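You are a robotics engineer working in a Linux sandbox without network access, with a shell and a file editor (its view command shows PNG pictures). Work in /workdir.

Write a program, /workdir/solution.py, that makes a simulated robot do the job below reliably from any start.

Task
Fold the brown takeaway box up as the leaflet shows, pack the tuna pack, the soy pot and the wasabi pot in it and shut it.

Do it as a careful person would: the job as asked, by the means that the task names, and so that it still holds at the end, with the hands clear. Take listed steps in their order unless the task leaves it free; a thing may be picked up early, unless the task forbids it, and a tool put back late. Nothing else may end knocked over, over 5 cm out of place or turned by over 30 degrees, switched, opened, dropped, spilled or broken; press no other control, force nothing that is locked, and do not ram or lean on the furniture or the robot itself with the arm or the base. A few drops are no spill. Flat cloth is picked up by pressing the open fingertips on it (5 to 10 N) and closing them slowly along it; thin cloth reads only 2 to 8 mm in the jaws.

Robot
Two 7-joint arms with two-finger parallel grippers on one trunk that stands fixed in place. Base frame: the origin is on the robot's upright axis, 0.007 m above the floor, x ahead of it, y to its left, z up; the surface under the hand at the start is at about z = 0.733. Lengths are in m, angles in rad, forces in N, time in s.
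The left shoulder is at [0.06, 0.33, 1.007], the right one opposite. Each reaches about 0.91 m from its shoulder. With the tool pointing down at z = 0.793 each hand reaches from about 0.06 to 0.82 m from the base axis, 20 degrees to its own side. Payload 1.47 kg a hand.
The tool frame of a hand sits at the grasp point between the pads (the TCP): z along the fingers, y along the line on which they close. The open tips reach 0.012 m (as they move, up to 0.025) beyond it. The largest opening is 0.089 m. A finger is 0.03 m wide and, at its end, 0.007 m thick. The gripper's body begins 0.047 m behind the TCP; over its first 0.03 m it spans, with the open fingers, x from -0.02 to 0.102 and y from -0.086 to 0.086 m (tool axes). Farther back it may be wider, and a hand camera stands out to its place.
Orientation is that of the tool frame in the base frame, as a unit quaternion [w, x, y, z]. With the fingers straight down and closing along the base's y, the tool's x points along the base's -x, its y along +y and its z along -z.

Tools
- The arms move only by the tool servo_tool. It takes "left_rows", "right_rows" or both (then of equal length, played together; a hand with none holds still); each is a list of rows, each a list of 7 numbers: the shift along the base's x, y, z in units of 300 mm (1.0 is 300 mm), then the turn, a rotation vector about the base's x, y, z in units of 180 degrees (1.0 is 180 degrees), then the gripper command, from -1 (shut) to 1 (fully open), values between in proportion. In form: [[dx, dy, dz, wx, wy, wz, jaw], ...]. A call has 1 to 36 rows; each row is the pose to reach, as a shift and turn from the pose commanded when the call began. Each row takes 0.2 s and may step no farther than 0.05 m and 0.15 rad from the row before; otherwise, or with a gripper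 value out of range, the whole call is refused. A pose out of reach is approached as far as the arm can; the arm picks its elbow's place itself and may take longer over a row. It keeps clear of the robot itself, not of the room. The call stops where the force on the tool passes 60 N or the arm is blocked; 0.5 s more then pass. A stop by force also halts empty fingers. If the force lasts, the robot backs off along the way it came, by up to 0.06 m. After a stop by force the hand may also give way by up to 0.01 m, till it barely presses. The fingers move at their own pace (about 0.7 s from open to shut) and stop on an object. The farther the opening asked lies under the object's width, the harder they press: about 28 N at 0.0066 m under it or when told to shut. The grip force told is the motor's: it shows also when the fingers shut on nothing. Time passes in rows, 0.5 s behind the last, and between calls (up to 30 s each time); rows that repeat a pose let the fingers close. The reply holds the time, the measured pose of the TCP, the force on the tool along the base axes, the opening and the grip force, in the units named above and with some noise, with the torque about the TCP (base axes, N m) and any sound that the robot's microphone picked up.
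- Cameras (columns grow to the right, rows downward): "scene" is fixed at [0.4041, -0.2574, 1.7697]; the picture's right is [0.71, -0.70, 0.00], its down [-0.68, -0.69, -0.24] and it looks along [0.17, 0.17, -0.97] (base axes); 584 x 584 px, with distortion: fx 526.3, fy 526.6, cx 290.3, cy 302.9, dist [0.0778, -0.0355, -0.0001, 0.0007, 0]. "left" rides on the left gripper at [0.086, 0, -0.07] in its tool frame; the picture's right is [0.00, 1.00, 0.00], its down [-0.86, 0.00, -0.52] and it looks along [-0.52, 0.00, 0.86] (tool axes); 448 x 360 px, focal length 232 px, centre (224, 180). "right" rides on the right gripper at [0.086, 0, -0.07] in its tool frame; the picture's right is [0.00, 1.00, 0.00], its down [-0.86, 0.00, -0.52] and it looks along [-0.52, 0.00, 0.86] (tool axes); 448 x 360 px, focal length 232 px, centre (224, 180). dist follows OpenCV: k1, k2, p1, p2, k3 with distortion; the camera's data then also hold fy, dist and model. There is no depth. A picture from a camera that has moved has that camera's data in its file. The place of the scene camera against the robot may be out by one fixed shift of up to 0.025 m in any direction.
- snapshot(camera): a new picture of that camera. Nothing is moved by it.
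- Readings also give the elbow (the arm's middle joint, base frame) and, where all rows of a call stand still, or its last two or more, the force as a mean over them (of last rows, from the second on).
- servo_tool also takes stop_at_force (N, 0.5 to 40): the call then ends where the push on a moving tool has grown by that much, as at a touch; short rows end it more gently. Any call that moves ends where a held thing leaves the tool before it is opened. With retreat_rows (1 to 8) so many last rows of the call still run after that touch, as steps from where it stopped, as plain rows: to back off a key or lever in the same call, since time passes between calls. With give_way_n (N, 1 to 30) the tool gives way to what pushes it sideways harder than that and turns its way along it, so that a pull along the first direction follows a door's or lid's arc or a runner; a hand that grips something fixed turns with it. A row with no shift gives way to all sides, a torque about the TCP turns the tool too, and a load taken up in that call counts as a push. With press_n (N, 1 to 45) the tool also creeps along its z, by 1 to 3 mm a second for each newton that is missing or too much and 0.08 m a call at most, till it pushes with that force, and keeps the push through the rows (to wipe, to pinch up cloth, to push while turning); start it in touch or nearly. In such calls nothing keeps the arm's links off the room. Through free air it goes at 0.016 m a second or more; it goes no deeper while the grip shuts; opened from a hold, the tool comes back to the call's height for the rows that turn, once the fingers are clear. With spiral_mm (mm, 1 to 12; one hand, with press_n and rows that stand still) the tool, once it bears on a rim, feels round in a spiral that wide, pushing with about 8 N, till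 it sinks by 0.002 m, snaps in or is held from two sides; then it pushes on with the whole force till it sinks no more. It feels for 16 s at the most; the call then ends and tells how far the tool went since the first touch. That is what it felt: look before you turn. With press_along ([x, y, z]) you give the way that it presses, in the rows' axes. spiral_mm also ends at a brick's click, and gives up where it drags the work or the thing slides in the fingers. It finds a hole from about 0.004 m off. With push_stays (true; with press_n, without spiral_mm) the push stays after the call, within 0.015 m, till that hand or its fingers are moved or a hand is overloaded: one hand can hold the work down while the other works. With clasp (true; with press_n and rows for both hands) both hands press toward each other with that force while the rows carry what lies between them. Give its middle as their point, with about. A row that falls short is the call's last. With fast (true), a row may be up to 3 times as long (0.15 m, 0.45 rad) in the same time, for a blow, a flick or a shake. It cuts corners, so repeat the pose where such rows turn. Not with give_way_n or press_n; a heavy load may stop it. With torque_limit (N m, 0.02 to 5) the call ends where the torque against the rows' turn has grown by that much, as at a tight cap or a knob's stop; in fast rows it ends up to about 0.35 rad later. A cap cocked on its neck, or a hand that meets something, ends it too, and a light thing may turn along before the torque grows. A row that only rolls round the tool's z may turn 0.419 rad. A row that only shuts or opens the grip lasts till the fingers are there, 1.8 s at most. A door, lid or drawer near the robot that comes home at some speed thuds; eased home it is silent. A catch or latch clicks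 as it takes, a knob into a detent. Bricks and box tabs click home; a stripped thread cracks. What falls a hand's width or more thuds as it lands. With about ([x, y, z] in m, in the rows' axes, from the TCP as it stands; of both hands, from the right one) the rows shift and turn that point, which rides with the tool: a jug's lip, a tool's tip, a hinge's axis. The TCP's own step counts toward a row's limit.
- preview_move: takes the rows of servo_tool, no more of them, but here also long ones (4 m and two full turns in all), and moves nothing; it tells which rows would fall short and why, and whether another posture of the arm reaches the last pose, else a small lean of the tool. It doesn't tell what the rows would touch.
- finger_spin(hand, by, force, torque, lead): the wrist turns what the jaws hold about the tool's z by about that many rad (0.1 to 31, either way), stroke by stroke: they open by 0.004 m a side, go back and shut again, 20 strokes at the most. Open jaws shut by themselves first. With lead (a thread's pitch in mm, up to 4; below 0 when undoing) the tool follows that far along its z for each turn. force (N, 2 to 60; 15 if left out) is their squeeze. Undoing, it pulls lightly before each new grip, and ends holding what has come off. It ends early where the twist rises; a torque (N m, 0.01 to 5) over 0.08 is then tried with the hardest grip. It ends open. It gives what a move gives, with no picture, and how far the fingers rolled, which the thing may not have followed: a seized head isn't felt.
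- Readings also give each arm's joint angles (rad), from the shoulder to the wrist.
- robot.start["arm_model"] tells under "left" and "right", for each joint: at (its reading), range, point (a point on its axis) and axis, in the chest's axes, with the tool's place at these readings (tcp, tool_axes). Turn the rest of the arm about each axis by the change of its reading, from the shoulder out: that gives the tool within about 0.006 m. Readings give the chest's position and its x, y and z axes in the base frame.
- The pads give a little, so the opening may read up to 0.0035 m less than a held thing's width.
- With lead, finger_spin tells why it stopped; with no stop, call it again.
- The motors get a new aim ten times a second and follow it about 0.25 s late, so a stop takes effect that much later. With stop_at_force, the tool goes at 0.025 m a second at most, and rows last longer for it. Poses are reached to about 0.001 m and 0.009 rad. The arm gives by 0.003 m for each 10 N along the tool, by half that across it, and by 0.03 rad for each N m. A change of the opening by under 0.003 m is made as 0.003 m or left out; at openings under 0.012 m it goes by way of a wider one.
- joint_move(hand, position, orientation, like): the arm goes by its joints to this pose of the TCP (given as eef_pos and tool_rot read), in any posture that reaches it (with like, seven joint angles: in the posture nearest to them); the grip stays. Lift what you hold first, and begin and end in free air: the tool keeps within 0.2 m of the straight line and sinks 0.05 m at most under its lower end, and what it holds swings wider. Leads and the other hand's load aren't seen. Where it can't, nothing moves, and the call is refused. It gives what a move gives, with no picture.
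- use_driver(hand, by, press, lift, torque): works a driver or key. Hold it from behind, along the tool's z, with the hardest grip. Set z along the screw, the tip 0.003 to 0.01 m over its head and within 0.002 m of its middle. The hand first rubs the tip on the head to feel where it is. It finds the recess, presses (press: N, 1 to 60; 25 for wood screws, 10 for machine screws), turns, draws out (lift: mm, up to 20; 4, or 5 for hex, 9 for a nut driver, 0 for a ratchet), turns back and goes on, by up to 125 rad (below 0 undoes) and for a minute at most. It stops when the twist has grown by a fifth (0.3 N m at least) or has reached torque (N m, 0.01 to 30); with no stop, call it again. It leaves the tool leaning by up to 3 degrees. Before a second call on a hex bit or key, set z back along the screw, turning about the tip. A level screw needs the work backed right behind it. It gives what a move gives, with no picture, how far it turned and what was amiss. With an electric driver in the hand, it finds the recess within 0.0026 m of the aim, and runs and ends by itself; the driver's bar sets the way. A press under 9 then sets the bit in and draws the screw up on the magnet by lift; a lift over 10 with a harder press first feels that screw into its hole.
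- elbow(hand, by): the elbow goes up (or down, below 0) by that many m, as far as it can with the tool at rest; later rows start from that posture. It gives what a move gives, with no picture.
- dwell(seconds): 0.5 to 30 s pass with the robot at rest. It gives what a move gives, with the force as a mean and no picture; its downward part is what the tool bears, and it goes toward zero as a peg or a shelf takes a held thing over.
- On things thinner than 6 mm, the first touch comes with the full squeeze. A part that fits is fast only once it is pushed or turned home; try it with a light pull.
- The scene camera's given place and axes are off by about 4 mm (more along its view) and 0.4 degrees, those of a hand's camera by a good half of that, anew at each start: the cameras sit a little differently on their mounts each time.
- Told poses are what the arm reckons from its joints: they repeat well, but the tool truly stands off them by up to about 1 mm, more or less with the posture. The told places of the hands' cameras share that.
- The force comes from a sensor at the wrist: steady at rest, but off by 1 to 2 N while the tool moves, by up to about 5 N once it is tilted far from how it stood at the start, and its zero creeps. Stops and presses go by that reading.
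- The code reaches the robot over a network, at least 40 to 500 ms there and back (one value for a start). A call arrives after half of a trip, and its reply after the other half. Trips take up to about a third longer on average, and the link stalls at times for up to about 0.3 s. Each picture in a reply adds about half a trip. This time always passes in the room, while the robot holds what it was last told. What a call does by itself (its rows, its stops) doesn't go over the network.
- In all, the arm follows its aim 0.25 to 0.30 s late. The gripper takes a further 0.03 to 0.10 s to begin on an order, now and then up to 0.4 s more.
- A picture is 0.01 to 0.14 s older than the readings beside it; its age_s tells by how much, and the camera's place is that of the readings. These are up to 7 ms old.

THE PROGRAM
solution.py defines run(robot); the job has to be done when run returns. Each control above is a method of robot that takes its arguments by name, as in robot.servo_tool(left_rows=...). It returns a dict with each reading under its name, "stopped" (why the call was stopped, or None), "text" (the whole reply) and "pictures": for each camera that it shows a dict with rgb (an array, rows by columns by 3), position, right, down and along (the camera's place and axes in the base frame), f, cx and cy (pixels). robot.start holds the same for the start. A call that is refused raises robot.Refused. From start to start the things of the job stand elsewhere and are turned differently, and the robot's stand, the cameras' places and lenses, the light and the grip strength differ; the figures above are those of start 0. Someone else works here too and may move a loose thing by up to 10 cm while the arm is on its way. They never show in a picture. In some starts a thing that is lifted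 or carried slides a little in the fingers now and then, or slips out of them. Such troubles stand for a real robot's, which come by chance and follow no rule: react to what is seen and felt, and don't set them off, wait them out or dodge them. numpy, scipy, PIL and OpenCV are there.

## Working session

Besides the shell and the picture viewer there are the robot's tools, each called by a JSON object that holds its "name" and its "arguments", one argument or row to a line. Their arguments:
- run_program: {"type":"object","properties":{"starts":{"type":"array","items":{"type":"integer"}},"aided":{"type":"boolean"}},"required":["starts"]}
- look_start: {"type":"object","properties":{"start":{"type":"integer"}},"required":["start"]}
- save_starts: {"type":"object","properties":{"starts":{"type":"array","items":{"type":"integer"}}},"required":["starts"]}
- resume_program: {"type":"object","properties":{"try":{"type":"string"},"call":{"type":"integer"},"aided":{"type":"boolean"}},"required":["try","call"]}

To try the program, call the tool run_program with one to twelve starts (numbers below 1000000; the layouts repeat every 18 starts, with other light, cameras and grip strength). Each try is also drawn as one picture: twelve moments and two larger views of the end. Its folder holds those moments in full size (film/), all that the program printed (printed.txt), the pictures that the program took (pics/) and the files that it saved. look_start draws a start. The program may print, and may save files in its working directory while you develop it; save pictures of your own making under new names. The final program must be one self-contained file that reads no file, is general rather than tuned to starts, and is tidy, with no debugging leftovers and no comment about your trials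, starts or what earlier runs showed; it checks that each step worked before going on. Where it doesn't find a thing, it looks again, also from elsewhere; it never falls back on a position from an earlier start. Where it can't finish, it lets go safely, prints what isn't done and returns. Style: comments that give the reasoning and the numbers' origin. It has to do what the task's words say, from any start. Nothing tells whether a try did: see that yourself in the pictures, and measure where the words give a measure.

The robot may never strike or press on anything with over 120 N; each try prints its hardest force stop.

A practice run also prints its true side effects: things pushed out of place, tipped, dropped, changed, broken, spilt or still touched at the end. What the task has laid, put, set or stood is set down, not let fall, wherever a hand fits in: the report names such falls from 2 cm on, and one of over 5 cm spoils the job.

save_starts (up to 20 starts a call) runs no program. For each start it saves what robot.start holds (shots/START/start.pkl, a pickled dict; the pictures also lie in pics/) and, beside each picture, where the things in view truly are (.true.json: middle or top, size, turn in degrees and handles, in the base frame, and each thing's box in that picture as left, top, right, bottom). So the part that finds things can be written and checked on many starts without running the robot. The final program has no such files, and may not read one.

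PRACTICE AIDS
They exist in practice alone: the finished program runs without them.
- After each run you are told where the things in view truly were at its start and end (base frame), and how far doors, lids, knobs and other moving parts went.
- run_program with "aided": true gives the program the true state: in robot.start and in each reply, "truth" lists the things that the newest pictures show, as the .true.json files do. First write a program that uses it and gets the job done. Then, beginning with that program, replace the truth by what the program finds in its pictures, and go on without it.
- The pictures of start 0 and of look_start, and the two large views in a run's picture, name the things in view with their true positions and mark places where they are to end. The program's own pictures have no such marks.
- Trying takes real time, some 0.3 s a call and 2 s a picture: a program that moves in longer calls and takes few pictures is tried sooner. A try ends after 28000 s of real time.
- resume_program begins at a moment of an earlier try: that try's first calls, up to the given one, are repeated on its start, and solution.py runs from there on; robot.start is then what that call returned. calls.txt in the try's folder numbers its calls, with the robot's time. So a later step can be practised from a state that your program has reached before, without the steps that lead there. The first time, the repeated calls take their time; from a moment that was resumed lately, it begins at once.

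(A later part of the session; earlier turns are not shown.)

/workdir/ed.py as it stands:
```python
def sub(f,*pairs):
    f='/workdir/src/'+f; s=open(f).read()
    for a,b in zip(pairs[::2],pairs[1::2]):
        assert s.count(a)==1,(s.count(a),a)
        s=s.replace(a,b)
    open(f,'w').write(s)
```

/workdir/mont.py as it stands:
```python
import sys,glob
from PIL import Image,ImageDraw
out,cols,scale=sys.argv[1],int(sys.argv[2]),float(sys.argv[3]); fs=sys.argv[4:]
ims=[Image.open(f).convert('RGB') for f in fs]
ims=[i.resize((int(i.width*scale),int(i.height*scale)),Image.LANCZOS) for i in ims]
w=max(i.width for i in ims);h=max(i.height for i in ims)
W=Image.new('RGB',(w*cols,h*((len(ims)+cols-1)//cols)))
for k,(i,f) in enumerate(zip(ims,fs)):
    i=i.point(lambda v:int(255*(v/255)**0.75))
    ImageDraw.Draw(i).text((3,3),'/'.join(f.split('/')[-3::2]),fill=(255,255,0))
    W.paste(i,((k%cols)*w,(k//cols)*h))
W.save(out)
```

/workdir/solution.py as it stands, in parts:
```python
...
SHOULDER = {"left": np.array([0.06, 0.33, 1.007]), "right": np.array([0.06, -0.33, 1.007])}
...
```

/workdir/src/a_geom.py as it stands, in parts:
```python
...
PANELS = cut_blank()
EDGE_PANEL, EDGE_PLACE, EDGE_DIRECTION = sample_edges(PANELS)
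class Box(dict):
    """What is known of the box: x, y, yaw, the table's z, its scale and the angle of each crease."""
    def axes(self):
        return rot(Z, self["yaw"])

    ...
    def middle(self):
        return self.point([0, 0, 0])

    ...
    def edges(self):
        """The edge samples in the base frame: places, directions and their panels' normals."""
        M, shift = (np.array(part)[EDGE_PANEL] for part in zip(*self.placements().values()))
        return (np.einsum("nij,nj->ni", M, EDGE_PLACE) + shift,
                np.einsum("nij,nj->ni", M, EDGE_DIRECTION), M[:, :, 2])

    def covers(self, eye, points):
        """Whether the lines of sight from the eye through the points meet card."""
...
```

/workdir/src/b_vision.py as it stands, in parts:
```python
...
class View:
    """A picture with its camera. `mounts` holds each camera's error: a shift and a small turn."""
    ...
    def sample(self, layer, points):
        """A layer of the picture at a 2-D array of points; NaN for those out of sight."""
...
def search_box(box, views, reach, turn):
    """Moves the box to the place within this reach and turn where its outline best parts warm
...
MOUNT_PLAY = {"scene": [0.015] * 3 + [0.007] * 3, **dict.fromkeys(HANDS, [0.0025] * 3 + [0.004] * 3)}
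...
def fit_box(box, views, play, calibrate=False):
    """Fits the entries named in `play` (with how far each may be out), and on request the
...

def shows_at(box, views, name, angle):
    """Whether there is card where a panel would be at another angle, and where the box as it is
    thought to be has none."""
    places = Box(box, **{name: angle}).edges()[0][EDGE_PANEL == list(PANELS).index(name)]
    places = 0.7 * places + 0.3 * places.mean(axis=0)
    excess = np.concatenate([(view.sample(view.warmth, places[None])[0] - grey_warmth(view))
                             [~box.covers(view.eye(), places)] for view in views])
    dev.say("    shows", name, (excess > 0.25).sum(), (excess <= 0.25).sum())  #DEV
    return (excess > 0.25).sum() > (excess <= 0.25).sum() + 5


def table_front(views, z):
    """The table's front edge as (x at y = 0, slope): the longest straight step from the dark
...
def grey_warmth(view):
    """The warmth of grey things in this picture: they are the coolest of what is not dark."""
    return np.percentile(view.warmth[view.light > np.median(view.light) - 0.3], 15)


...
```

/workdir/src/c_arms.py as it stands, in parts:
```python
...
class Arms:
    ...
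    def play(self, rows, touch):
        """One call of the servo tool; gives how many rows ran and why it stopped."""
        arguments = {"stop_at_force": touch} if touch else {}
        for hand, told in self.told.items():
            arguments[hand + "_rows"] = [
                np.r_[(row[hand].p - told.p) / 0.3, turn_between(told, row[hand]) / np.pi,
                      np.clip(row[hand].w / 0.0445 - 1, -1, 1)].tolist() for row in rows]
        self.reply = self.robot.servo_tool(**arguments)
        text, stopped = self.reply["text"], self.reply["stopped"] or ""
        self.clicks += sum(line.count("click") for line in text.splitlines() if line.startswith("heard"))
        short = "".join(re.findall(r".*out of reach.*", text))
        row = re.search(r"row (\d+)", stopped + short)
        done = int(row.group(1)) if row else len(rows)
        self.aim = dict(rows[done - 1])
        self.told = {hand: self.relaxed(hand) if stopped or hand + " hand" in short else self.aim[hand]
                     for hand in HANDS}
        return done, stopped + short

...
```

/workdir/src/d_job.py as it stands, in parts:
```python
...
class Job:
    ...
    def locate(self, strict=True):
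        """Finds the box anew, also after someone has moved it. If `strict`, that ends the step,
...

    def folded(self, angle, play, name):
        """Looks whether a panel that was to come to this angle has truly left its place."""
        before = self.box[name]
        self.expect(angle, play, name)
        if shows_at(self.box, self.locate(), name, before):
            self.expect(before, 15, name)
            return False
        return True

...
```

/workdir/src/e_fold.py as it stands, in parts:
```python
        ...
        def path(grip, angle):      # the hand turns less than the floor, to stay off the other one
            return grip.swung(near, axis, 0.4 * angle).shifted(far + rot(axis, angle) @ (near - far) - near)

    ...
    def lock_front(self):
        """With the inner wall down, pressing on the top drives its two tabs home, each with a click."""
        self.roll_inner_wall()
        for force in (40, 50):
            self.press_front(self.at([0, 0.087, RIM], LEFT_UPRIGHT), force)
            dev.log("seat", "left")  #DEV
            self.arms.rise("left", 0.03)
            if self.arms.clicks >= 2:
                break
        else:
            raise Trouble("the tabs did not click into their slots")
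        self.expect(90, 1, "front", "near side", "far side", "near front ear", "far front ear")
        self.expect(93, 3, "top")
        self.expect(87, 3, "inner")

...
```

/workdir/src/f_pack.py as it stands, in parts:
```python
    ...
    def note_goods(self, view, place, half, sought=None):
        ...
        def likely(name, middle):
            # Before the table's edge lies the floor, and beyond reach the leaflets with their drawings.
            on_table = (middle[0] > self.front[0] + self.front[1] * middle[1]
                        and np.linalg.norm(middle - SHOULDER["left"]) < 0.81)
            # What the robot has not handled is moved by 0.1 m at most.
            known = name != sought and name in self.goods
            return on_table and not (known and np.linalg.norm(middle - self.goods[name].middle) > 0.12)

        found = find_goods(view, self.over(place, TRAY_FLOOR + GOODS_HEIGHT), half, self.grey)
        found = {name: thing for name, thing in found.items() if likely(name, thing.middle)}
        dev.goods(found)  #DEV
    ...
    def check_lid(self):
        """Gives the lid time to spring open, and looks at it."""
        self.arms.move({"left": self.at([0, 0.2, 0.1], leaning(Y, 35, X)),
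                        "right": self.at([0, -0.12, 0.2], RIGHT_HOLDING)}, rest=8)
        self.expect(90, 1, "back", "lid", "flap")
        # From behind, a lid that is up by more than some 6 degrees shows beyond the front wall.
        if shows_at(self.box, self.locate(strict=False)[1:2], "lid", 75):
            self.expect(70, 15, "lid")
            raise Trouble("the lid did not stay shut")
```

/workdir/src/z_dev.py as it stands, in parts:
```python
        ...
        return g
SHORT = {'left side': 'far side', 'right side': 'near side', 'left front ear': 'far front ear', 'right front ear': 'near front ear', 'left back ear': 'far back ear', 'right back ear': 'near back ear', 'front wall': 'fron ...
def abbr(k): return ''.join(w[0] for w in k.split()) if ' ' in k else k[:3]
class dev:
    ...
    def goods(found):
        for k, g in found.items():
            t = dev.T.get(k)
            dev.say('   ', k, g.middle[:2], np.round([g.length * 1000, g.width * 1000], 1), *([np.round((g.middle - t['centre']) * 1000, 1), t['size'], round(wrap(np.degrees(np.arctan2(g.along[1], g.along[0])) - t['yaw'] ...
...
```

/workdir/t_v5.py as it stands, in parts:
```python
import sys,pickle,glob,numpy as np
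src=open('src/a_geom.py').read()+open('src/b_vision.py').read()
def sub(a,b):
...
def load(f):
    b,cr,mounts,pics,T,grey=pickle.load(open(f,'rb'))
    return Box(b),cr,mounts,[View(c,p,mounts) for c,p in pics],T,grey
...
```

View /workdir/v/inbox084.png

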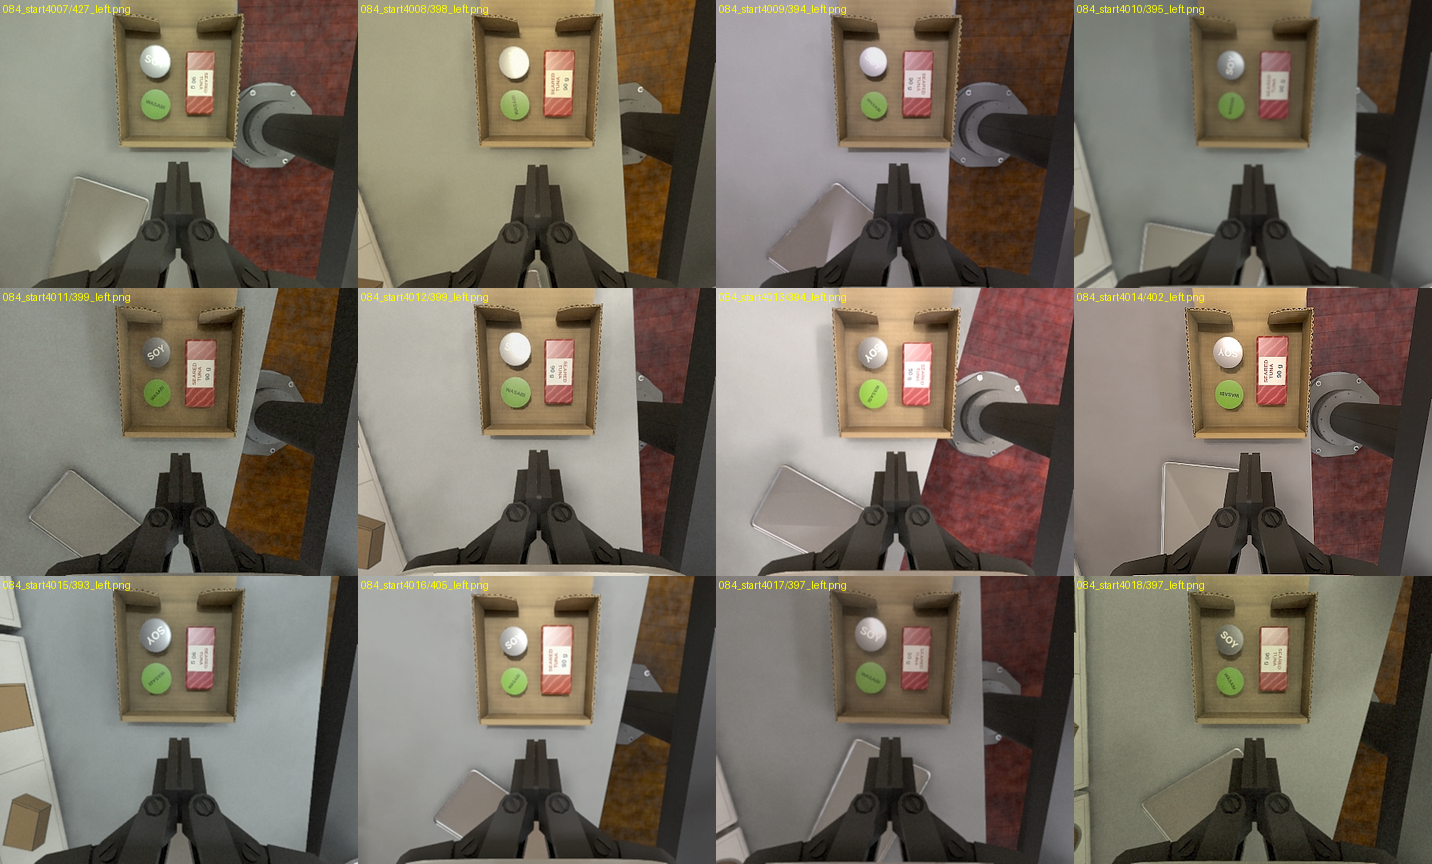

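View /workdir/v/end084.png

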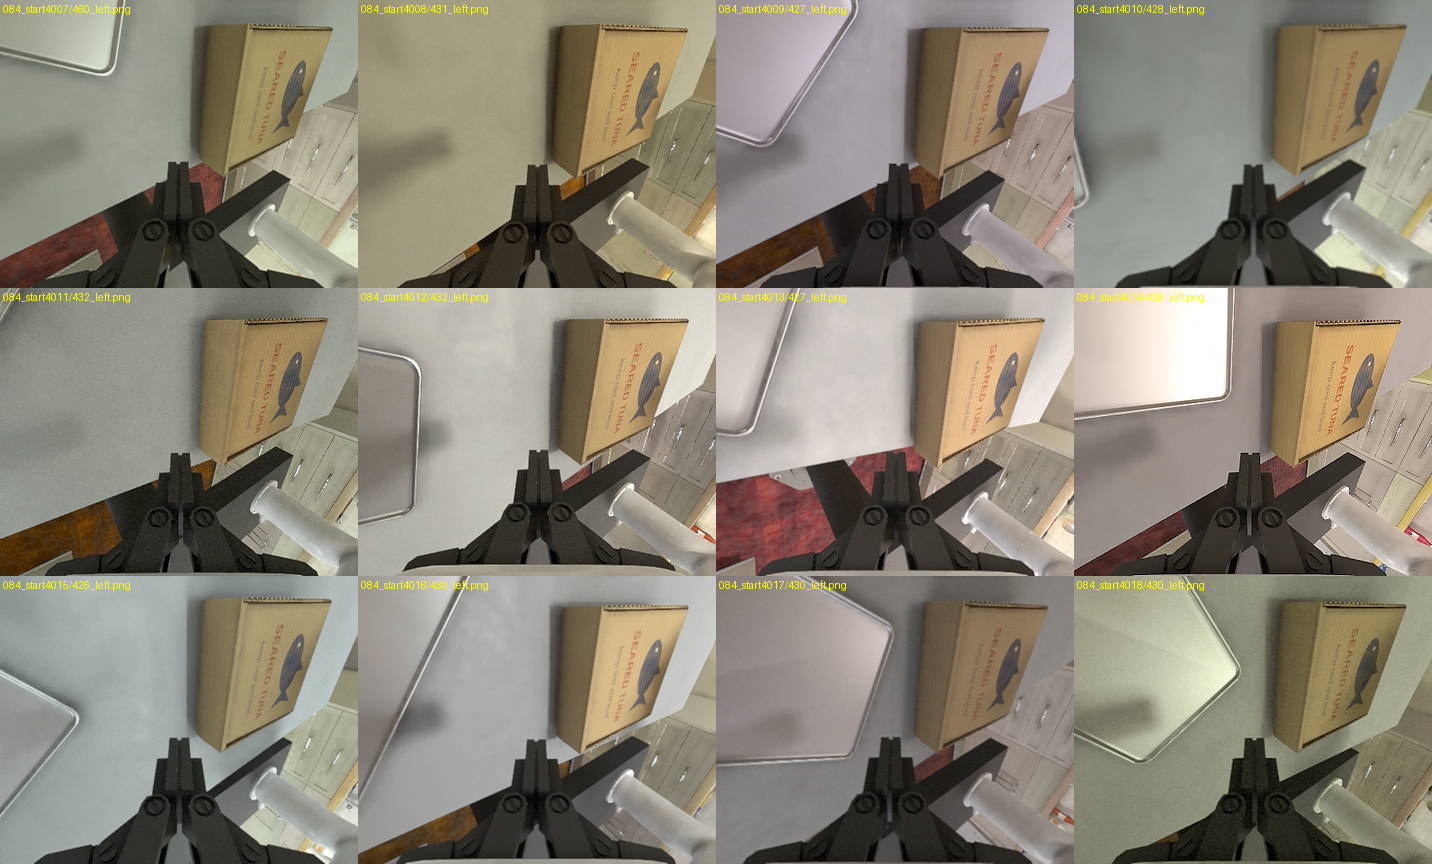

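```bash
cd /workdir && ls runs/084_start4007/pics | grep png | head -45 | tr '\n' ' '; echo; sed -n 40,110p runs/084_start4007/calls.txt | tr '\n' ';' | sed 's/servo_tool/s/g'; echo; ls runs/084_start4016/pics | grep png | grep left | tr '\n' ' '; echo;  ls runs/084_start4015/pics | grep png | grep left | tr '\n' ' '; grep -c spin runs/084_start40*/calls.txt
```

```text
000_left.png 000_right.png 000_scene.png 005_left.png 006_right.png 007_scene.png 009_left.png 011_right.png 012_scene.png 027_left.png 028_right.png 030_left.png 031_right.png 032_scene.png 034_left.png 035_right.png 036_scene.png 039_left.png 040_right.png 041_scene.png 076_left.png 077_right.png 078_scene.png 096_left.png 097_right.png 098_scene.png 105_left.png 106_right.png 107_scene.png 115_left.png 116_right.png 117_scene.png 134_left.png 135_right.png 136_scene.png 160_left.png 161_right.png 162_scene.png 178_left.png 179_right.png 180_scene.png 188_left.png 189_right.png 190_scene.png 195_left.png 
40 66.0 s s;41 67.5 s s;42 69.4 s s;43 71.3 s s;44 72.6 s s;45 73.9 s s;46 75.2 s s;47 77.3 s s;48 79.0 s s;49 80.5 s s;50 83.3 s s;51 85.2 s s;52 87.7 s s;53 89.4 s s;54 91.3 s s;55 93.2 s s;56 94.5 s s;57 97.3 s s;58 98.4 s s;59 100.1 s s;60 101.6 s s;61 101.7 s snapshot;62 101.9 s snapshot;63 102.1 s snapshot;64 104.9 s s;65 110.6 s s;66 113.5 s s;67 114.8 s s;68 116.1 s s;69 118.4 s s;70 120.3 s s;71 125.2 s s;72 128.1 s s;73 131.2 s s;74 134.1 s s;75 137.2 s s;76 139.8 s s;77 140.0 s snapshot;78 140.2 s snapshot;79 140.4 s snapshot;80 141.9 s s;81 144.4 s s;82 147.3 s s;83 150.0 s joint_move;84 151.7 s joint_move;85 151.9 s snapshot;86 152.1 s snapshot;87 152.3 s snapshot;88 155.2 s s;89 156.4 s s;90 159.4 s s;91 160.4 s s;92 162.1 s s;93 163.6 s s;94 163.8 s snapshot;95 164.0 s snapshot;96 164.2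 s snapshot;97 167.2 s s;98 172.9 s s;99 175.8 s s;100 177.1 s s;101 178.4 s s;102 180.7 s s;103 182.6 s s;104 188.4 s s;105 191.4 s s;106 194.2 s s;107 197.2 s s;108 200.2 s s;109 203.6 s s;110 203.7 s snapshot;
000_left.png 005_left.png 010_left.png 033_left.png 036_left.png 040_left.png 045_left.png 082_left.png 102_left.png 128_left.png 147_left.png 159_left.png 167_left.png 175_left.png 188_left.png 195_left.png 202_left.png 208_left.png 230_left.png 240_left.png 280_left.png 287_left.png 293_left.png 324_left.png 352_left.png 356_left.png 358_left.png 369_left.png 371_left.png 374_left.png 376_left.png 387_left.png 389_left.png 391_left.png 393_left.png 405_left.png 408_left.png 439_left.png 
000_left.png 005_left.png 010_left.png 026_left.png 030_left.png 034_left.png 039_left.png 075_left.png 095_left.png 122_left.png 141_left.png 152_left.png 160_left.png 168_left.png 181_left.png 188_left.png 196_left.png 202_left.png 225_left.png 235_left.png 270_left.png 277_left.png 283_left.png 314_left.png 342_left.png 346_left.png 348_left.png 359_left.png 362_left.png 364_left.png 375_left.png 377_left.png 380_left.png 382_left.png 393_left.png 396_left.png 426_left.png runs/084_start4007/calls.txt:1
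runs/084_start4008/calls.txt:2
runs/084_start4009/calls.txt:0
runs/084_start4010/calls.txt:0
runs/084_start4011/calls.txt:2
runs/084_start4012/calls.txt:1
runs/084_start4013/calls.txt:0
runs/084_start4014/calls.txt:2
runs/084_start4015/calls.txt:0
runs/084_start4016/calls.txt:2
runs/084_start4017/calls.txt:1
runs/084_start4018/calls.txt:0
```

```bash
cd /workdir && P=runs/084_start4007/pics; python3 mont.py v/t4007.png 4 0.8 $P/076_left.png $P/077_right.png $P/096_left.png $P/097_right.png $P/105_left.png $P/106_right.png $P/115_left.png $P/116_right.png $P/134_left.png $P/135_right.png runs/084_start4007/film/03_125s.png
```

```text
(no output)
```

View /workdir/v/t4007.png

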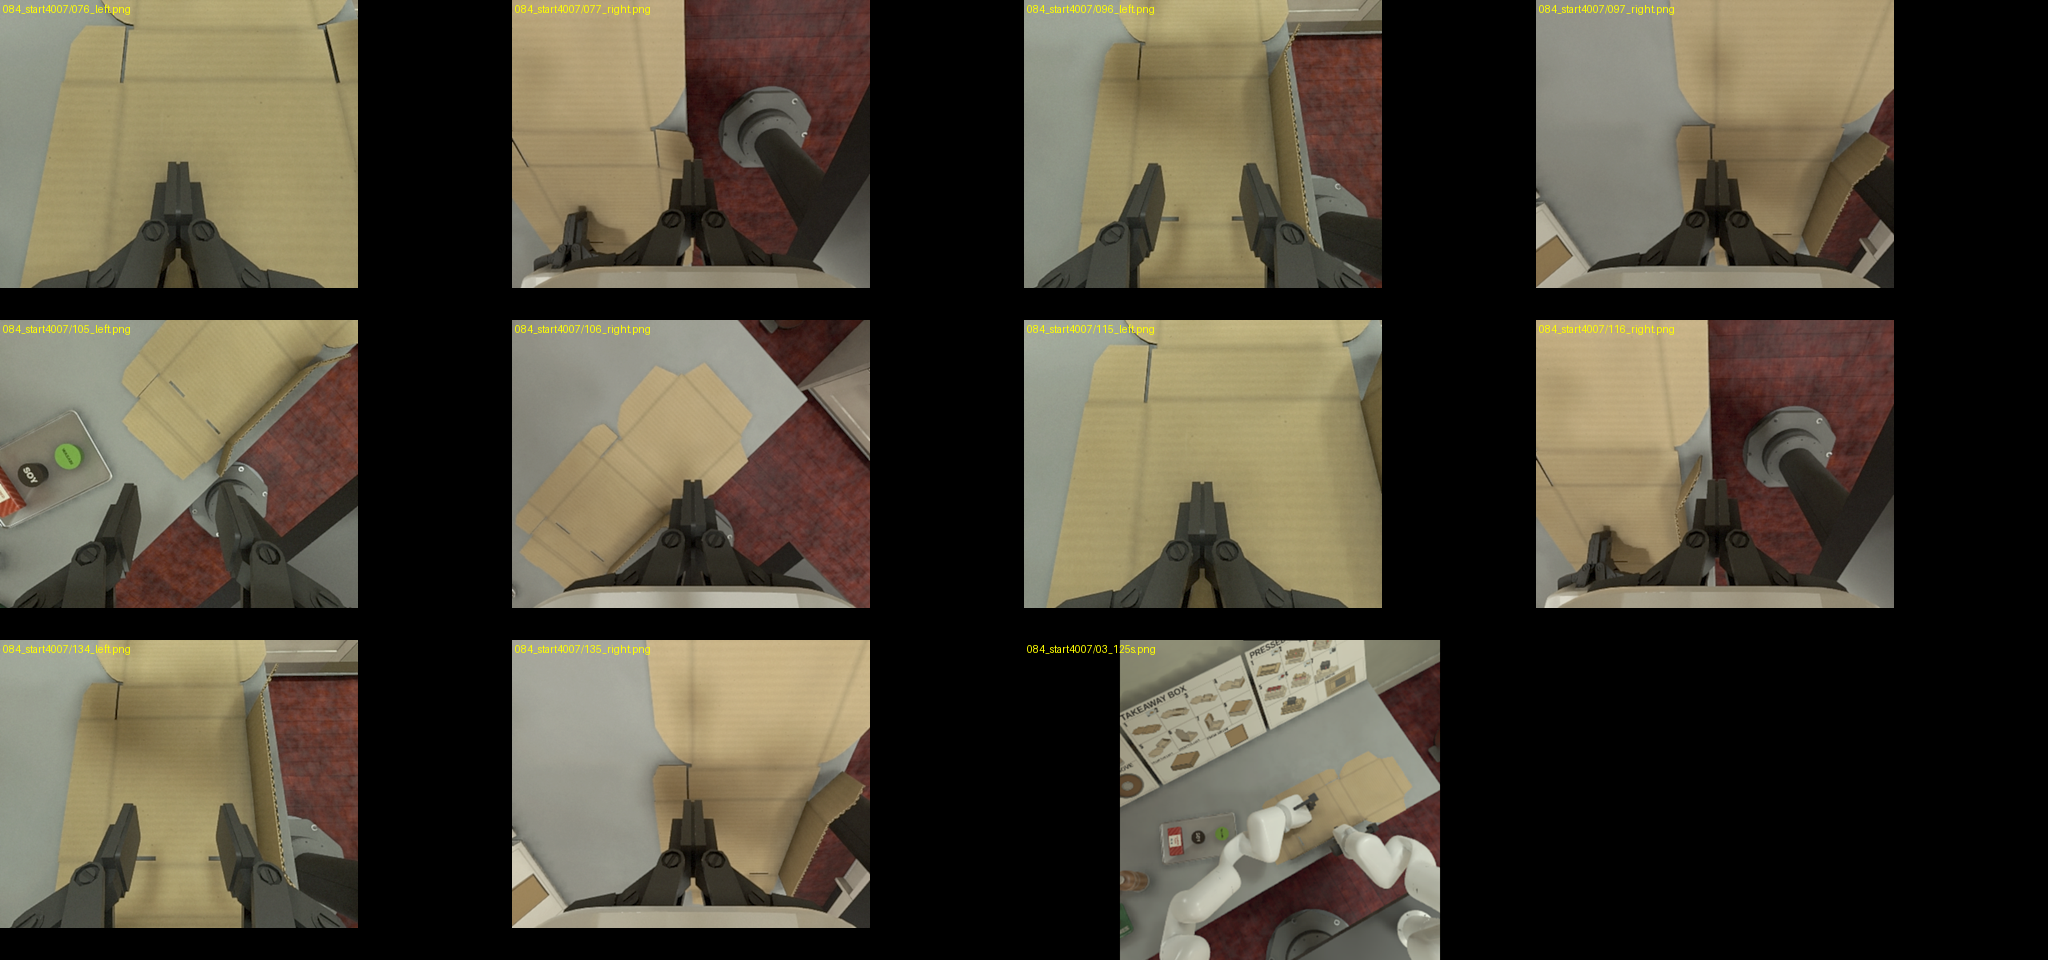

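```bash
cd /workdir && cat runs/084_start4007/pics/096_left.json; echo; cat runs/084_start4007/pics/098_scene.json; cat > t_show.py <<'EOF'
import json,glob,sys,os
from PIL import Image
src=''.join(open(f).read() for f in sorted(glob.glob('bak/s084/[a-g]_*.py')))
exec(''.join(l for l in src.splitlines(True) if not l.rstrip().endswith('#DEV')))
np.set_printoptions(precision=3,suppress=True,linewidth=200)
D='runs/084_start4007/pics/'
mounts={c:np.zeros(6) for c in MOUNT_PLAY}
def V(n):
    cam=n.split('_')[1]; j=D+n+'.json'
    if not os.path.exists(j): j=D+'000_'+cam+'.json'
    c=json.load(open(j)); c={k:(np.array(v) if isinstance(v,list) else v) for k,v in c.items()}; c['rgb']=np.array(Image.open(D+n+'.png').convert('RGB'))
    return View(cam,c,mounts)
box=Box(dict.fromkeys(PANELS,0.0),x=0.55,y=-0.1,z=0.74,yaw=0.0,scale=1.0)
vs=[V(n) for n in('005_left','006_right','007_scene')]
search_box(box,vs[:2],0.3,180); print(fit_box(box,vs[:2],{"x":0.02,"y":0.02,"z":0.02,"yaw":5}))
def align(views):
    seen=Box(box); search_box(seen,views,0.04,0); mounts['scene'][:3]+=views[0].axes@(box.middle()-seen.middle())
align(vs[2:]); front=table_front(vs,box['z']); print(front,box.middle())
box.update(x=0.54,y=-0.145,yaw=0,z=0.7335)
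vs=[V(n) for n in '030_left 031_right 032_scene 034_left 035_right 036_scene 039_left 040_right 041_scene'.split()]
search_box(box,vs[:2],0.12,30); fit_box(box,vs[:2],{"x":0.02,"y":0.02,"yaw":5}); align(vs[2::3])
fit_box(box,vs,{"x":0.02,"y":0.02,"z":0.0005,"yaw":5,"scale":0.02},calibrate=True); print(box.middle())
vs=[V(n) for n in '096_left 097_right 098_scene'.split()]
box.update({'near side':87,'near front ear':-15,'near back ear':-15})
search_box(box,vs,0.12,30); print(fit_box(box,vs,{"x":0.02,"y":0.02,"yaw":5,'near side':6,'near front ear':15,'near back ear':15}),box.middle(),box['near side'])
name,angle='near side',12
places=Box(box,**{name:angle}).edges()[0][EDGE_PANEL==list(PANELS).index(name)]; places=0.7*places+0.3*places.mean(axis=0)
for v in vs:
    eye=v.eye(); ex=v.sample(v.warmth,places[None])[0]-grey_warmth(v); free=~box.covers(eye,places)
    beh=eye+(places-eye)*(box['z']-eye[2])/np.minimum(places[:,2:]-eye[2],-1e-6); d=beh[:,0]-front[0]-front[1]*beh[:,1]
    print(v.camera,'warm',(ex[free]>0.25).sum(),'grey',(ex[free]<=0.25).sum()); print('  warm: mm inside edge',np.round(d[free&(ex>0.25)]*1000)); print('  grey',np.round(d[free&(ex<=0.25)]*1000))
EOF
python3 t_show.py
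```

```text
{"position": [0.5348, -0.1737, 0.9591], "right": [-1.0, 0.0041, -0.0064], "down": [0.0056, 0.9703, -0.2417], "along": [0.0053, -0.2418, -0.9703], "f": 231.6, "cx": 224.0, "cy": 180.0, "age_s": 0.132}
{"position": [0.3718, 0.0173, 2.0051], "right": [-0.4711, -0.8821, 0.0], "down": [-0.8586, 0.4586, -0.2291], "along": [0.2021, -0.1079, -0.9734], "f": 667.8, "cx": 290.3, "cy": 302.9, "fy": 668.2, "dist": [0.0778, -0.0355, -0.0001, 0.0007, 0], "model": "radial", "age_s": 0.142}0.9236111111111112
(np.float64(0.39600000000000024), np.float64(-0.019999999999999685)) [ 0.596 -0.292  0.727]
[ 0.533 -0.227  0.733]
0.6618705035971223 [ 0.533 -0.226  0.733] 89.27751715806971
left warm 31 grey 14
  warm: mm inside edge [-3. -3. -3. -3. -3. -3. -3. -3. -3. -3. -3. -3. -3. -4. -4. -4. -4. -4. -4. -4. -4. -4. -4. -4. -4. -4. -4. -4. -2.  2.  6.]
  grey [16. 12.  8.  4. -0. -2. -2. -2. -3. -3. -3. -3. 10. 14.]
right warm 2 grey 0
  warm: mm inside edge [-8. -8.]
  grey []
scene warm 33 grey 57
  warm: mm inside edge [4. 4. 4. 4. 4. 4. 4. 4. 4. 4. 4. 4. 4. 4. 4. 3. 3. 3. 3. 3. 3. 3. 3. 3. 3. 3. 3. 3. 3. 3. 3. 3. 3.]
  grey [38. 34. 31. 27. 24. 20. 17. 13. 10.  6.  4.  4.  4.  8. 11. 15. 18. 22. 25. 29. 32. 36. 38. 38. 38. 38. 38. 38. 38. 38. 38. 38. 38. 38. 38. 38. 38. 38. 39. 39. 39. 39. 39. 39. 39. 39. 39. 39. 39.
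 39. 39. 39. 39. 39. 39. 39. 40.]
```

```bash
cd /workdir && cat > /tmp/e.py <<'EOF'
from ed import sub
sub('b_vision.py',
'''def shows_at(box, views, name, angle):
    """Whether there is card where a panel would be at another angle, and where the box as it is
    thought to be has none."""
    places = Box(box, **{name: angle}).edges()[0][EDGE_PANEL == list(PANELS).index(name)]
    places = 0.7 * places + 0.3 * places.mean(axis=0)
    excess = np.concatenate([(view.sample(view.warmth, places[None])[0] - grey_warmth(view))
                             [~box.covers(view.eye(), places)] for view in views])
    dev.say("    shows", name, (excess > 0.25).sum(), (excess <= 0.25).sum())  #DEV
    return (excess > 0.25).sum() > (excess <= 0.25).sum() + 5


''','')
sub('d_job.py',
'''    def folded(self, angle, play, name):
''',
'''    def on_table(self, points):
        """Whether points lie behind the table's front edge, which is known to about 0.01."""
        return points[..., 0] > self.front[0] + self.front[1] * points[..., 1] + 0.01

    def shows_at(self, views, name, angle):
        """Whether there is card where a panel would be at another angle. Only lines of sight that
        should end on the bare table count, for the room's floor may be as warm in colour as card."""
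        places = Box(self.box, **{name: angle}).edges()[0][EDGE_PANEL == list(PANELS).index(name)]
        places = 0.7 * places + 0.3 * places.mean(axis=0)
        votes = 0
        for view in views:
            eye = view.eye()
            ends = eye + (places - eye) * (self.box["z"] - eye[2]) / np.minimum(places[:, 2:] - eye[2], -1e-6)
            bare = self.on_table(ends) & ~self.box.covers(eye, places)
            excess = view.sample(view.warmth, places[None])[0] - grey_warmth(view)
            votes += np.nansum(np.sign(excess[bare] - 0.25))
        dev.say("    shows", name, votes)  #DEV
        return votes > 5

    def folded(self, angle, play, name):
''',
'''if shows_at(self.box, self.locate(), name, before):''','''if self.shows_at(self.locate(), name, before):''')
sub('f_pack.py',
'''if shows_at(self.box, self.locate(strict=False)[1:2], "lid", 75):''','''if self.shows_at(self.locate(strict=False)[1:2], "lid", 75):''',
'''            # Before the table's edge lies the floor, and beyond reach the leaflets with their drawings.
            on_table = (middle[0] > self.front[0] + self.front[1] * middle[1]
                        and np.linalg.norm(middle - SHOULDER["left"]) < 0.81)
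            # What the robot has not handled is moved by 0.1 m at most.
            known = name != sought and name in self.goods
            return on_table and not (known and np.linalg.norm(middle - self.goods[name].middle) > 0.12)
''',
'''            # What the robot has not handled is moved by 0.1 m at most.
            if name != sought and name in self.goods and np.linalg.norm(middle - self.goods[name].middle) > 0.12:
                return False
            # What seems to lie out of reach is a drawing on the leaflets behind the table.
            return self.on_table(middle) and np.linalg.norm(middle - SHOULDER["left"]) < 0.81
''')
EOF
PYTHONPATH=. python3 /tmp/e.py && ./mk final && grep -n "dev\b\|DEV" solution.py; awk 'length>115' solution.py; grep -n "shows_at" solution.py
cat > t_show2.py <<'EOF'
# the check on stored looks: must not fire on folded panels, must fire when the panel is in truth still at its old angle
import pickle,glob,collections
exec(open('solution.py').read())
res=collections.defaultdict(list)
for d in sorted(glob.glob('runs/083_*')):
    st=pickle.load(open(d+'/state_tuna.pkl','rb'))[1]
    L=[pickle.load(open(f,'rb')) for f in sorted(glob.glob(d+'/look*.pkl'))]
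    def job(l):
        j=Job.__new__(Job); j.box=Box(l[0]); j.front=st['front']; vs=[View(c,p,l[2]) for c,p in l[3]]
        fit_box(j.box,vs,{"x":0.02,"y":0.02,"yaw":5,**{n:p for n,(_,p) in l[1].items()}}); return j,vs
    for a,b in zip(L[1:],L[2:]):
        for n in b[1]:
            if ('side' in n or 'ear' in n or n=='far wing') and b[0][n]-a[0][n]>50:
                j,vs=job(b); fp=j.shows_at(vs,n,a[0][n])
                j,vs=job(a); was=j.box[n]; j.box[n]=b[0][n]; tp=j.shows_at(vs,n,was)
                res[n].append((int(fp),int(tp)))
    j,vs=job(L[-1]); res['lid'].append(int(j.shows_at(vs[1:2],'lid',75)))
for k,v in res.items(): print(k,v)
EOF
python3 t_show2.py
```

```text
715:    def shows_at(self, views, name, angle):
733:        if self.shows_at(self.locate(), name, before):
1443:        if self.shows_at(self.locate(strict=False)[1:2], "lid", 75):
near side [(0, 1), (0, 1), (0, 1), (0, 1), (0, 1), (0, 1)]
far side [(0, 1), (0, 1), (0, 1), (0, 1), (0, 1), (0, 1)]
far back ear [(0, 1), (0, 1), (0, 1), (0, 1), (0, 1), (0, 1)]
near back ear [(0, 1), (0, 1), (0, 1), (0, 0), (0, 1), (0, 1)]
far front ear [(0, 1), (0, 1), (0, 1), (0, 1), (0, 1), (0, 1)]
near front ear [(0, 1), (0, 0), (0, 0), (0, 0), (0, 0), (0, 0)]
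near wing [(0, 0), (0, 0), (0, 0), (0, 0), (0, 0), (0, 0)]
far wing [(0, 1), (0, 1), (0, 0), (0, 0), (0, 1), (0, 0)]
lid [0, 0, 0, 0, 0, 0]
```

{"name": "run_program", "arguments": {
  "starts": [4019,4020,4021,4022,4023,4024,4025,4026,4027,4028,4029,4030]
}}

```text
start 4019: the program ran to its end; ended at 1117 s after 477 calls; force stops 0; side effects: none; picture: runs/085_start4019/film.png
truly, at the start (base frame, m): brown takeaway box middle [0.553, -0.114, 0.751], turned -152.0 degrees; tuna pack middle [0.662, 0.31, 0.763], turned 132.0 degrees; brown takeaway box inside top [0.554, -0.115, 0.753], turned -152.0 degrees; soy pot middle [0.609, 0.262, 0.763], turned 132.0 degrees; wasabi pot middle [0.554, 0.212, 0.763], turned 132.0 degrees; brown takeaway box right front ear middle [0.399, -0.064, 0.751], turned to -0.0 degrees (shut 90.0, open 0.0); brown takeaway box front wall middle [0.497, -0.011, 0.751], turned to 0.1 degrees (shut 90.0, open 0.0); brown takeaway box right side middle [0.454, -0.167, 0.751], turned to 0.0 degrees (shut 90.0, open 0.0); brown takeaway box wall top middle [0.483, 0.015, 0.751], turned to 0.0 degrees (shut 90.0, open 0.0); brown takeaway box inner wall middle [0.47, 0.04, 0.751], turned to 0.0 degrees (shut 90.0, open 0.0); brown takeaway box left front ear middle [0.596, 0.043, 0.751], turned to -0.0 degrees (shut 90.0, open 0.0); brown takeaway box right back ear middle [0.51, -0.27, 0.751], turned to 0.1 degrees (shut 90.0, open 0.0); brown takeaway box left side middle [0.652, -0.06, 0.751], turned to 0.0 degrees (shut 90.0, open 0.0); brown takeaway box back wall middle [0.609, -0.217, 0.751], turned to 0.0 degrees (shut 90.0, open 0.0); grinder nut middle [0.519, 0.488, 0.903], turned -83.0 degrees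; brown takeaway box left back ear middle [0.707, -0.163, 0.751], turned to 0.1 degrees (shut 90.0, open 0.0)
truly, at the end (base frame, m): brown takeaway box middle [0.466, -0.14, 0.751], turned 180.0 degrees; brown takeaway box inside top [0.466, -0.142, 0.753], turned 180.0 degrees; brown takeaway box wall top middle [0.467, -0.052, 0.802], turned to 93.5 degrees (shut 90.0, open 0.0); brown takeaway box front wall middle [0.467, -0.048, 0.777], turned to 89.5 degrees (shut 90.0, open 0.0); brown takeaway box inner wall middle [0.467, -0.056, 0.777], turned to 85.7 degrees (shut 90.0, open 0.0); brown takeaway box lid flap middle [0.467, -0.06, 0.774], turned to 86.8 degrees (shut 90.0, open 0.0); brown takeaway box back wall middle [0.466, -0.232, 0.777], turned to 89.0 degrees (shut 90.0, open 0.0); brown takeaway box left back ear middle [0.524, -0.228, 0.777], turned to 92.0 degrees (shut 90.0, open 0.0); brown takeaway box lid middle [0.466, -0.146, 0.799], turned to 93.2 degrees (shut 90.0, open 0.0); brown takeaway box right back ear middle [0.361, -0.25, 0.776], turned to -39.2 degrees (shut 90.0, open 0.0); brown takeaway box right lid wing middle [0.384, -0.143, 0.779], turned to 87.9 degrees (shut 90.0, open 0.0); brown takeaway box left lid wing middle [0.546, -0.144, 0.779], turned to 97.3 degrees (shut 90.0, open 0.0); brown takeaway box left side middle [0.553, -0.141, 0.777], turned to 89.6 degrees (shut 90.0, open 0.0); brown takeaway box right side middle [0.38, -0.14, 0.777], turned to 89.6 degrees (shut 90.0, open 0.0); order tray middle [0.609, 0.262, 0.753], turned 132.0 degrees; grinder head middle [0.519, 0.488, 0.875], turned -83.0 degrees
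truly, parts that move: brown takeaway box right front ear turns from 90 (shut) to 0 (open) degrees: -0 at the start, -66.2 to 141.9 on the way, 89.6 at the end; brown takeaway box front wall turns from 90 (shut) to 0 (open) degrees: 0.1 at the start, -0.5 to 90.6 on the way, 89.5 at the end; brown takeaway box right side turns from 90 (shut) to 0 (open) degrees: 0 at the start, 0 to 157.2 on the way, 89.6 at the end; brown takeaway box wall top turns from 90 (shut) to 0 (open) degrees: 0 at the start, 0 to 97.8 on the way, 93.5 at the end; brown takeaway box inner wall turns from 90 (shut) to 0 (open) degrees: 0 at the start, 0 to 109.6 on the way, 85.7 at the end; brown takeaway box left front ear turns from 90 (shut) to 0 (open) degrees: -0 at the start, -69.1 to 140.6 on the way, 89.6 at the end; brown takeaway box right back ear turns from 90 (shut) to 0 (open) degrees: 0.1 at the start, -66.1 to 0.6 on the way, -39.2 at the end; brown takeaway box left side turns from 90 (shut) to 0 (open) degrees: 0 at the start, 0 to 158.2 on the way, 89.6 at the end
Trouble: the inner wall would not go home
Trouble: the inner wall would not go home
Trouble in standing back: the box is not where it was
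Trouble: the box is not where it was
The soy pot is not in the hand; looking for it again.
The box is folded, packed and shut.

start 4020: the program ran to its end; ended at 819 s after 402 calls; force stops 0; side effects: none; picture: runs/085_start4020/film.png
truly, at the start (base frame, m): brown takeaway box middle [0.517, -0.226, 0.734], turned -176.0 degrees; tuna pack middle [0.454, 0.145, 0.747], turned -59.0 degrees; brown takeaway box inside top [0.517, -0.228, 0.735], turned -176.0 degrees; soy pot middle [0.517, 0.183, 0.747], turned -59.0 degrees; wasabi pot middle [0.583, 0.222, 0.747], turned -59.0 degrees; grinder nut middle [0.543, 0.395, 0.896], turned -93.0 degrees; grinder head middle [0.543, 0.395, 0.866], turned -93.0 degrees; order tray middle [0.517, 0.183, 0.736], turned -59.0 degrees; brown takeaway box right side middle [0.405, -0.234, 0.734], turned to 0.0 degrees (shut 90.0, open 0.0); brown takeaway box right front ear middle [0.397, -0.117, 0.734], turned to -0.0 degrees (shut 90.0, open 0.0); brown takeaway box front wall middle [0.509, -0.109, 0.734], turned to 0.1 degrees (shut 90.0, open 0.0); grinder barrel middle [0.543, 0.395, 0.803], turned -93.0 degrees; brown takeaway box wall top middle [0.507, -0.081, 0.734], turned to 0.0 degrees (shut 90.0, open 0.0); brown takeaway box right back ear middle [0.414, -0.351, 0.734], turned to 0.1 degrees (shut 90.0, open 0.0); brown takeaway box back wall middle [0.526, -0.343, 0.734], turned to 0.0 degrees (shut 90.0, open 0.0); brown takeaway box inner wall middle [0.504, -0.052, 0.734], turned to 0.0 degrees (shut 90.0, open 0.0)
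truly, at the end (base frame, m): brown takeaway box middle [0.459, -0.14, 0.734], turned 180.0 degrees; brown takeaway box wall top middle [0.46, -0.051, 0.785], turned to 94.8 degrees (shut 90.0, open 0.0); brown takeaway box front wall middle [0.46, -0.048, 0.76], turned to 89.5 degrees (shut 90.0, open 0.0); brown takeaway box inner wall middle [0.459, -0.055, 0.759], turned to 84.4 degrees (shut 90.0, open 0.0); order tray middle [0.517, 0.183, 0.736], turned -59.0 degrees; brown takeaway box back wall middle [0.459, -0.232, 0.76], turned to 87.7 degrees (shut 90.0, open 0.0); brown takeaway box left back ear middle [0.517, -0.228, 0.76], turned to 89.5 degrees (shut 90.0, open 0.0); brown takeaway box lid middle [0.459, -0.147, 0.782], turned to 94.5 degrees (shut 90.0, open 0.0); brown takeaway box left lid wing middle [0.539, -0.144, 0.762], turned to 95.3 degrees (shut 90.0, open 0.0); brown takeaway box right lid wing middle [0.376, -0.144, 0.762], turned to 88.0 degrees (shut 90.0, open 0.0); brown takeaway box left side middle [0.546, -0.14, 0.76], turned to 89.8 degrees (shut 90.0, open 0.0); brown takeaway box right side middle [0.373, -0.139, 0.76], turned to 89.9 degrees (shut 90.0, open 0.0); box leaflet middle [0.885, -0.043, 0.865], turned -93.0 degrees
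truly, parts that move: brown takeaway box right side turns from 90 (shut) to 0 (open) degrees: 0 at the start, 0 to 156.1 on the way, 89.9 at the end; brown takeaway box right front ear turns from 90 (shut) to 0 (open) degrees: -0 at the start, -62.5 to 139.6 on the way, 89.6 at the end; brown takeaway box front wall turns from 90 (shut) to 0 (open) degrees: 0.1 at the start, -0.1 to 91.3 on the way, 89.5 at the end; brown takeaway box wall top turns from 90 (shut) to 0 (open) degrees: 0 at the start, 0 to 97.2 on the way, 94.8 at the end; brown takeaway box right back ear turns from 90 (shut) to 0 (open) degrees: 0.1 at the start, -62.5 to 157.8 on the way, 89.7 at the end; brown takeaway box back wall turns from 90 (shut) to 0 (open) degrees: 0 at the start, -1 to 90.6 on the way, 87.7 at the end; brown takeaway box inner wall turns from 90 (shut) to 0 (open) degrees: 0 at the start, 0 to 102 on the way, 84.4 at the end; brown takeaway box left side turns from 90 (shut) to 0 (open) degrees: 0 at the start, 0 to 151.8 on the way, 89.8 at the end
The soy pot is not in the hand; looking for it again.
The box is folded, packed and shut.

start 4021: the program ran to its end; ended at 769 s after 389 calls; force stops 0; side effects: none; picture: runs/085_start4021/film.png
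truly, at the start (base frame, m): brown takeaway box middle [0.594, -0.25, 0.737], turned 162.0 degrees; tuna pack middle [0.487, 0.045, 0.749], turned 14.0 degrees; brown takeaway box inside top [0.594, -0.252, 0.739], turned 162.0 degrees; soy pot middle [0.47, 0.118, 0.75], turned 14.0 degrees; wasabi pot middle [0.451, 0.195, 0.75], turned 14.0 degrees; order tray middle [0.47, 0.118, 0.74], turned 14.0 degrees; brown takeaway box back wall middle [0.559, -0.362, 0.738], turned to 0.1 degrees (shut 90.0, open 0.0); grinder head middle [0.522, 0.342, 0.859], turned -88.0 degrees; brown takeaway box right back ear middle [0.452, -0.328, 0.738], turned to 0.1 degrees (shut 90.0, open 0.0); brown takeaway box lid middle [0.525, -0.469, 0.738], turned to -0.1 degrees (shut 90.0, open 0.0); brown takeaway box left back ear middle [0.666, -0.395, 0.738], turned to 0.1 degrees (shut 90.0, open 0.0); brown takeaway box right side middle [0.487, -0.216, 0.737], turned to -0.0 degrees (shut 90.0, open 0.0); brown takeaway box right lid wing middle [0.427, -0.441, 0.738], turned to 0.0 degrees (shut 90.0, open 0.0); brown takeaway box right front ear middle [0.523, -0.104, 0.738], turned to 0.0 degrees (shut 90.0, open 0.0); grinder barrel middle [0.522, 0.342, 0.801], turned -88.0 degrees; brown takeaway box left side middle [0.701, -0.284, 0.737], turned to -0.0 degrees (shut 90.0, open 0.0)
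truly, at the end (base frame, m): brown takeaway box middle [0.463, -0.153, 0.737], turned 180.0 degrees; brown takeaway box inside top [0.463, -0.154, 0.739], turned 180.0 degrees; order tray middle [0.47, 0.118, 0.74], turned 14.0 degrees; brown takeaway box wall top middle [0.463, -0.064, 0.788], turned to 94.4 degrees (shut 90.0, open 0.0); brown takeaway box front wall middle [0.463, -0.061, 0.763], turned to 89.5 degrees (shut 90.0, open 0.0); brown takeaway box inner wall middle [0.463, -0.068, 0.763], turned to 84.8 degrees (shut 90.0, open 0.0); brown takeaway box back wall middle [0.462, -0.245, 0.763], turned to 87.9 degrees (shut 90.0, open 0.0); brown takeaway box left back ear middle [0.52, -0.24, 0.763], turned to 92.1 degrees (shut 90.0, open 0.0); brown takeaway box lid middle [0.463, -0.159, 0.785], turned to 94.2 degrees (shut 90.0, open 0.0); brown takeaway box left lid wing middle [0.543, -0.157, 0.765], turned to 95.4 degrees (shut 90.0, open 0.0); brown takeaway box right lid wing middle [0.38, -0.156, 0.765], turned to 88.0 degrees (shut 90.0, open 0.0); brown takeaway box left side middle [0.549, -0.153, 0.763], turned to 89.7 degrees (shut 90.0, open 0.0); brown takeaway box right side middle [0.376, -0.152, 0.763], turned to 89.9 degrees (shut 90.0, open 0.0); grinder head middle [0.522, 0.342, 0.859], turned -88.0 degrees; worn burr middle [0.437, 0.464, 0.749], turned -88.0 degrees; spares dish middle [0.437, 0.464, 0.742], turned -88.0 degrees
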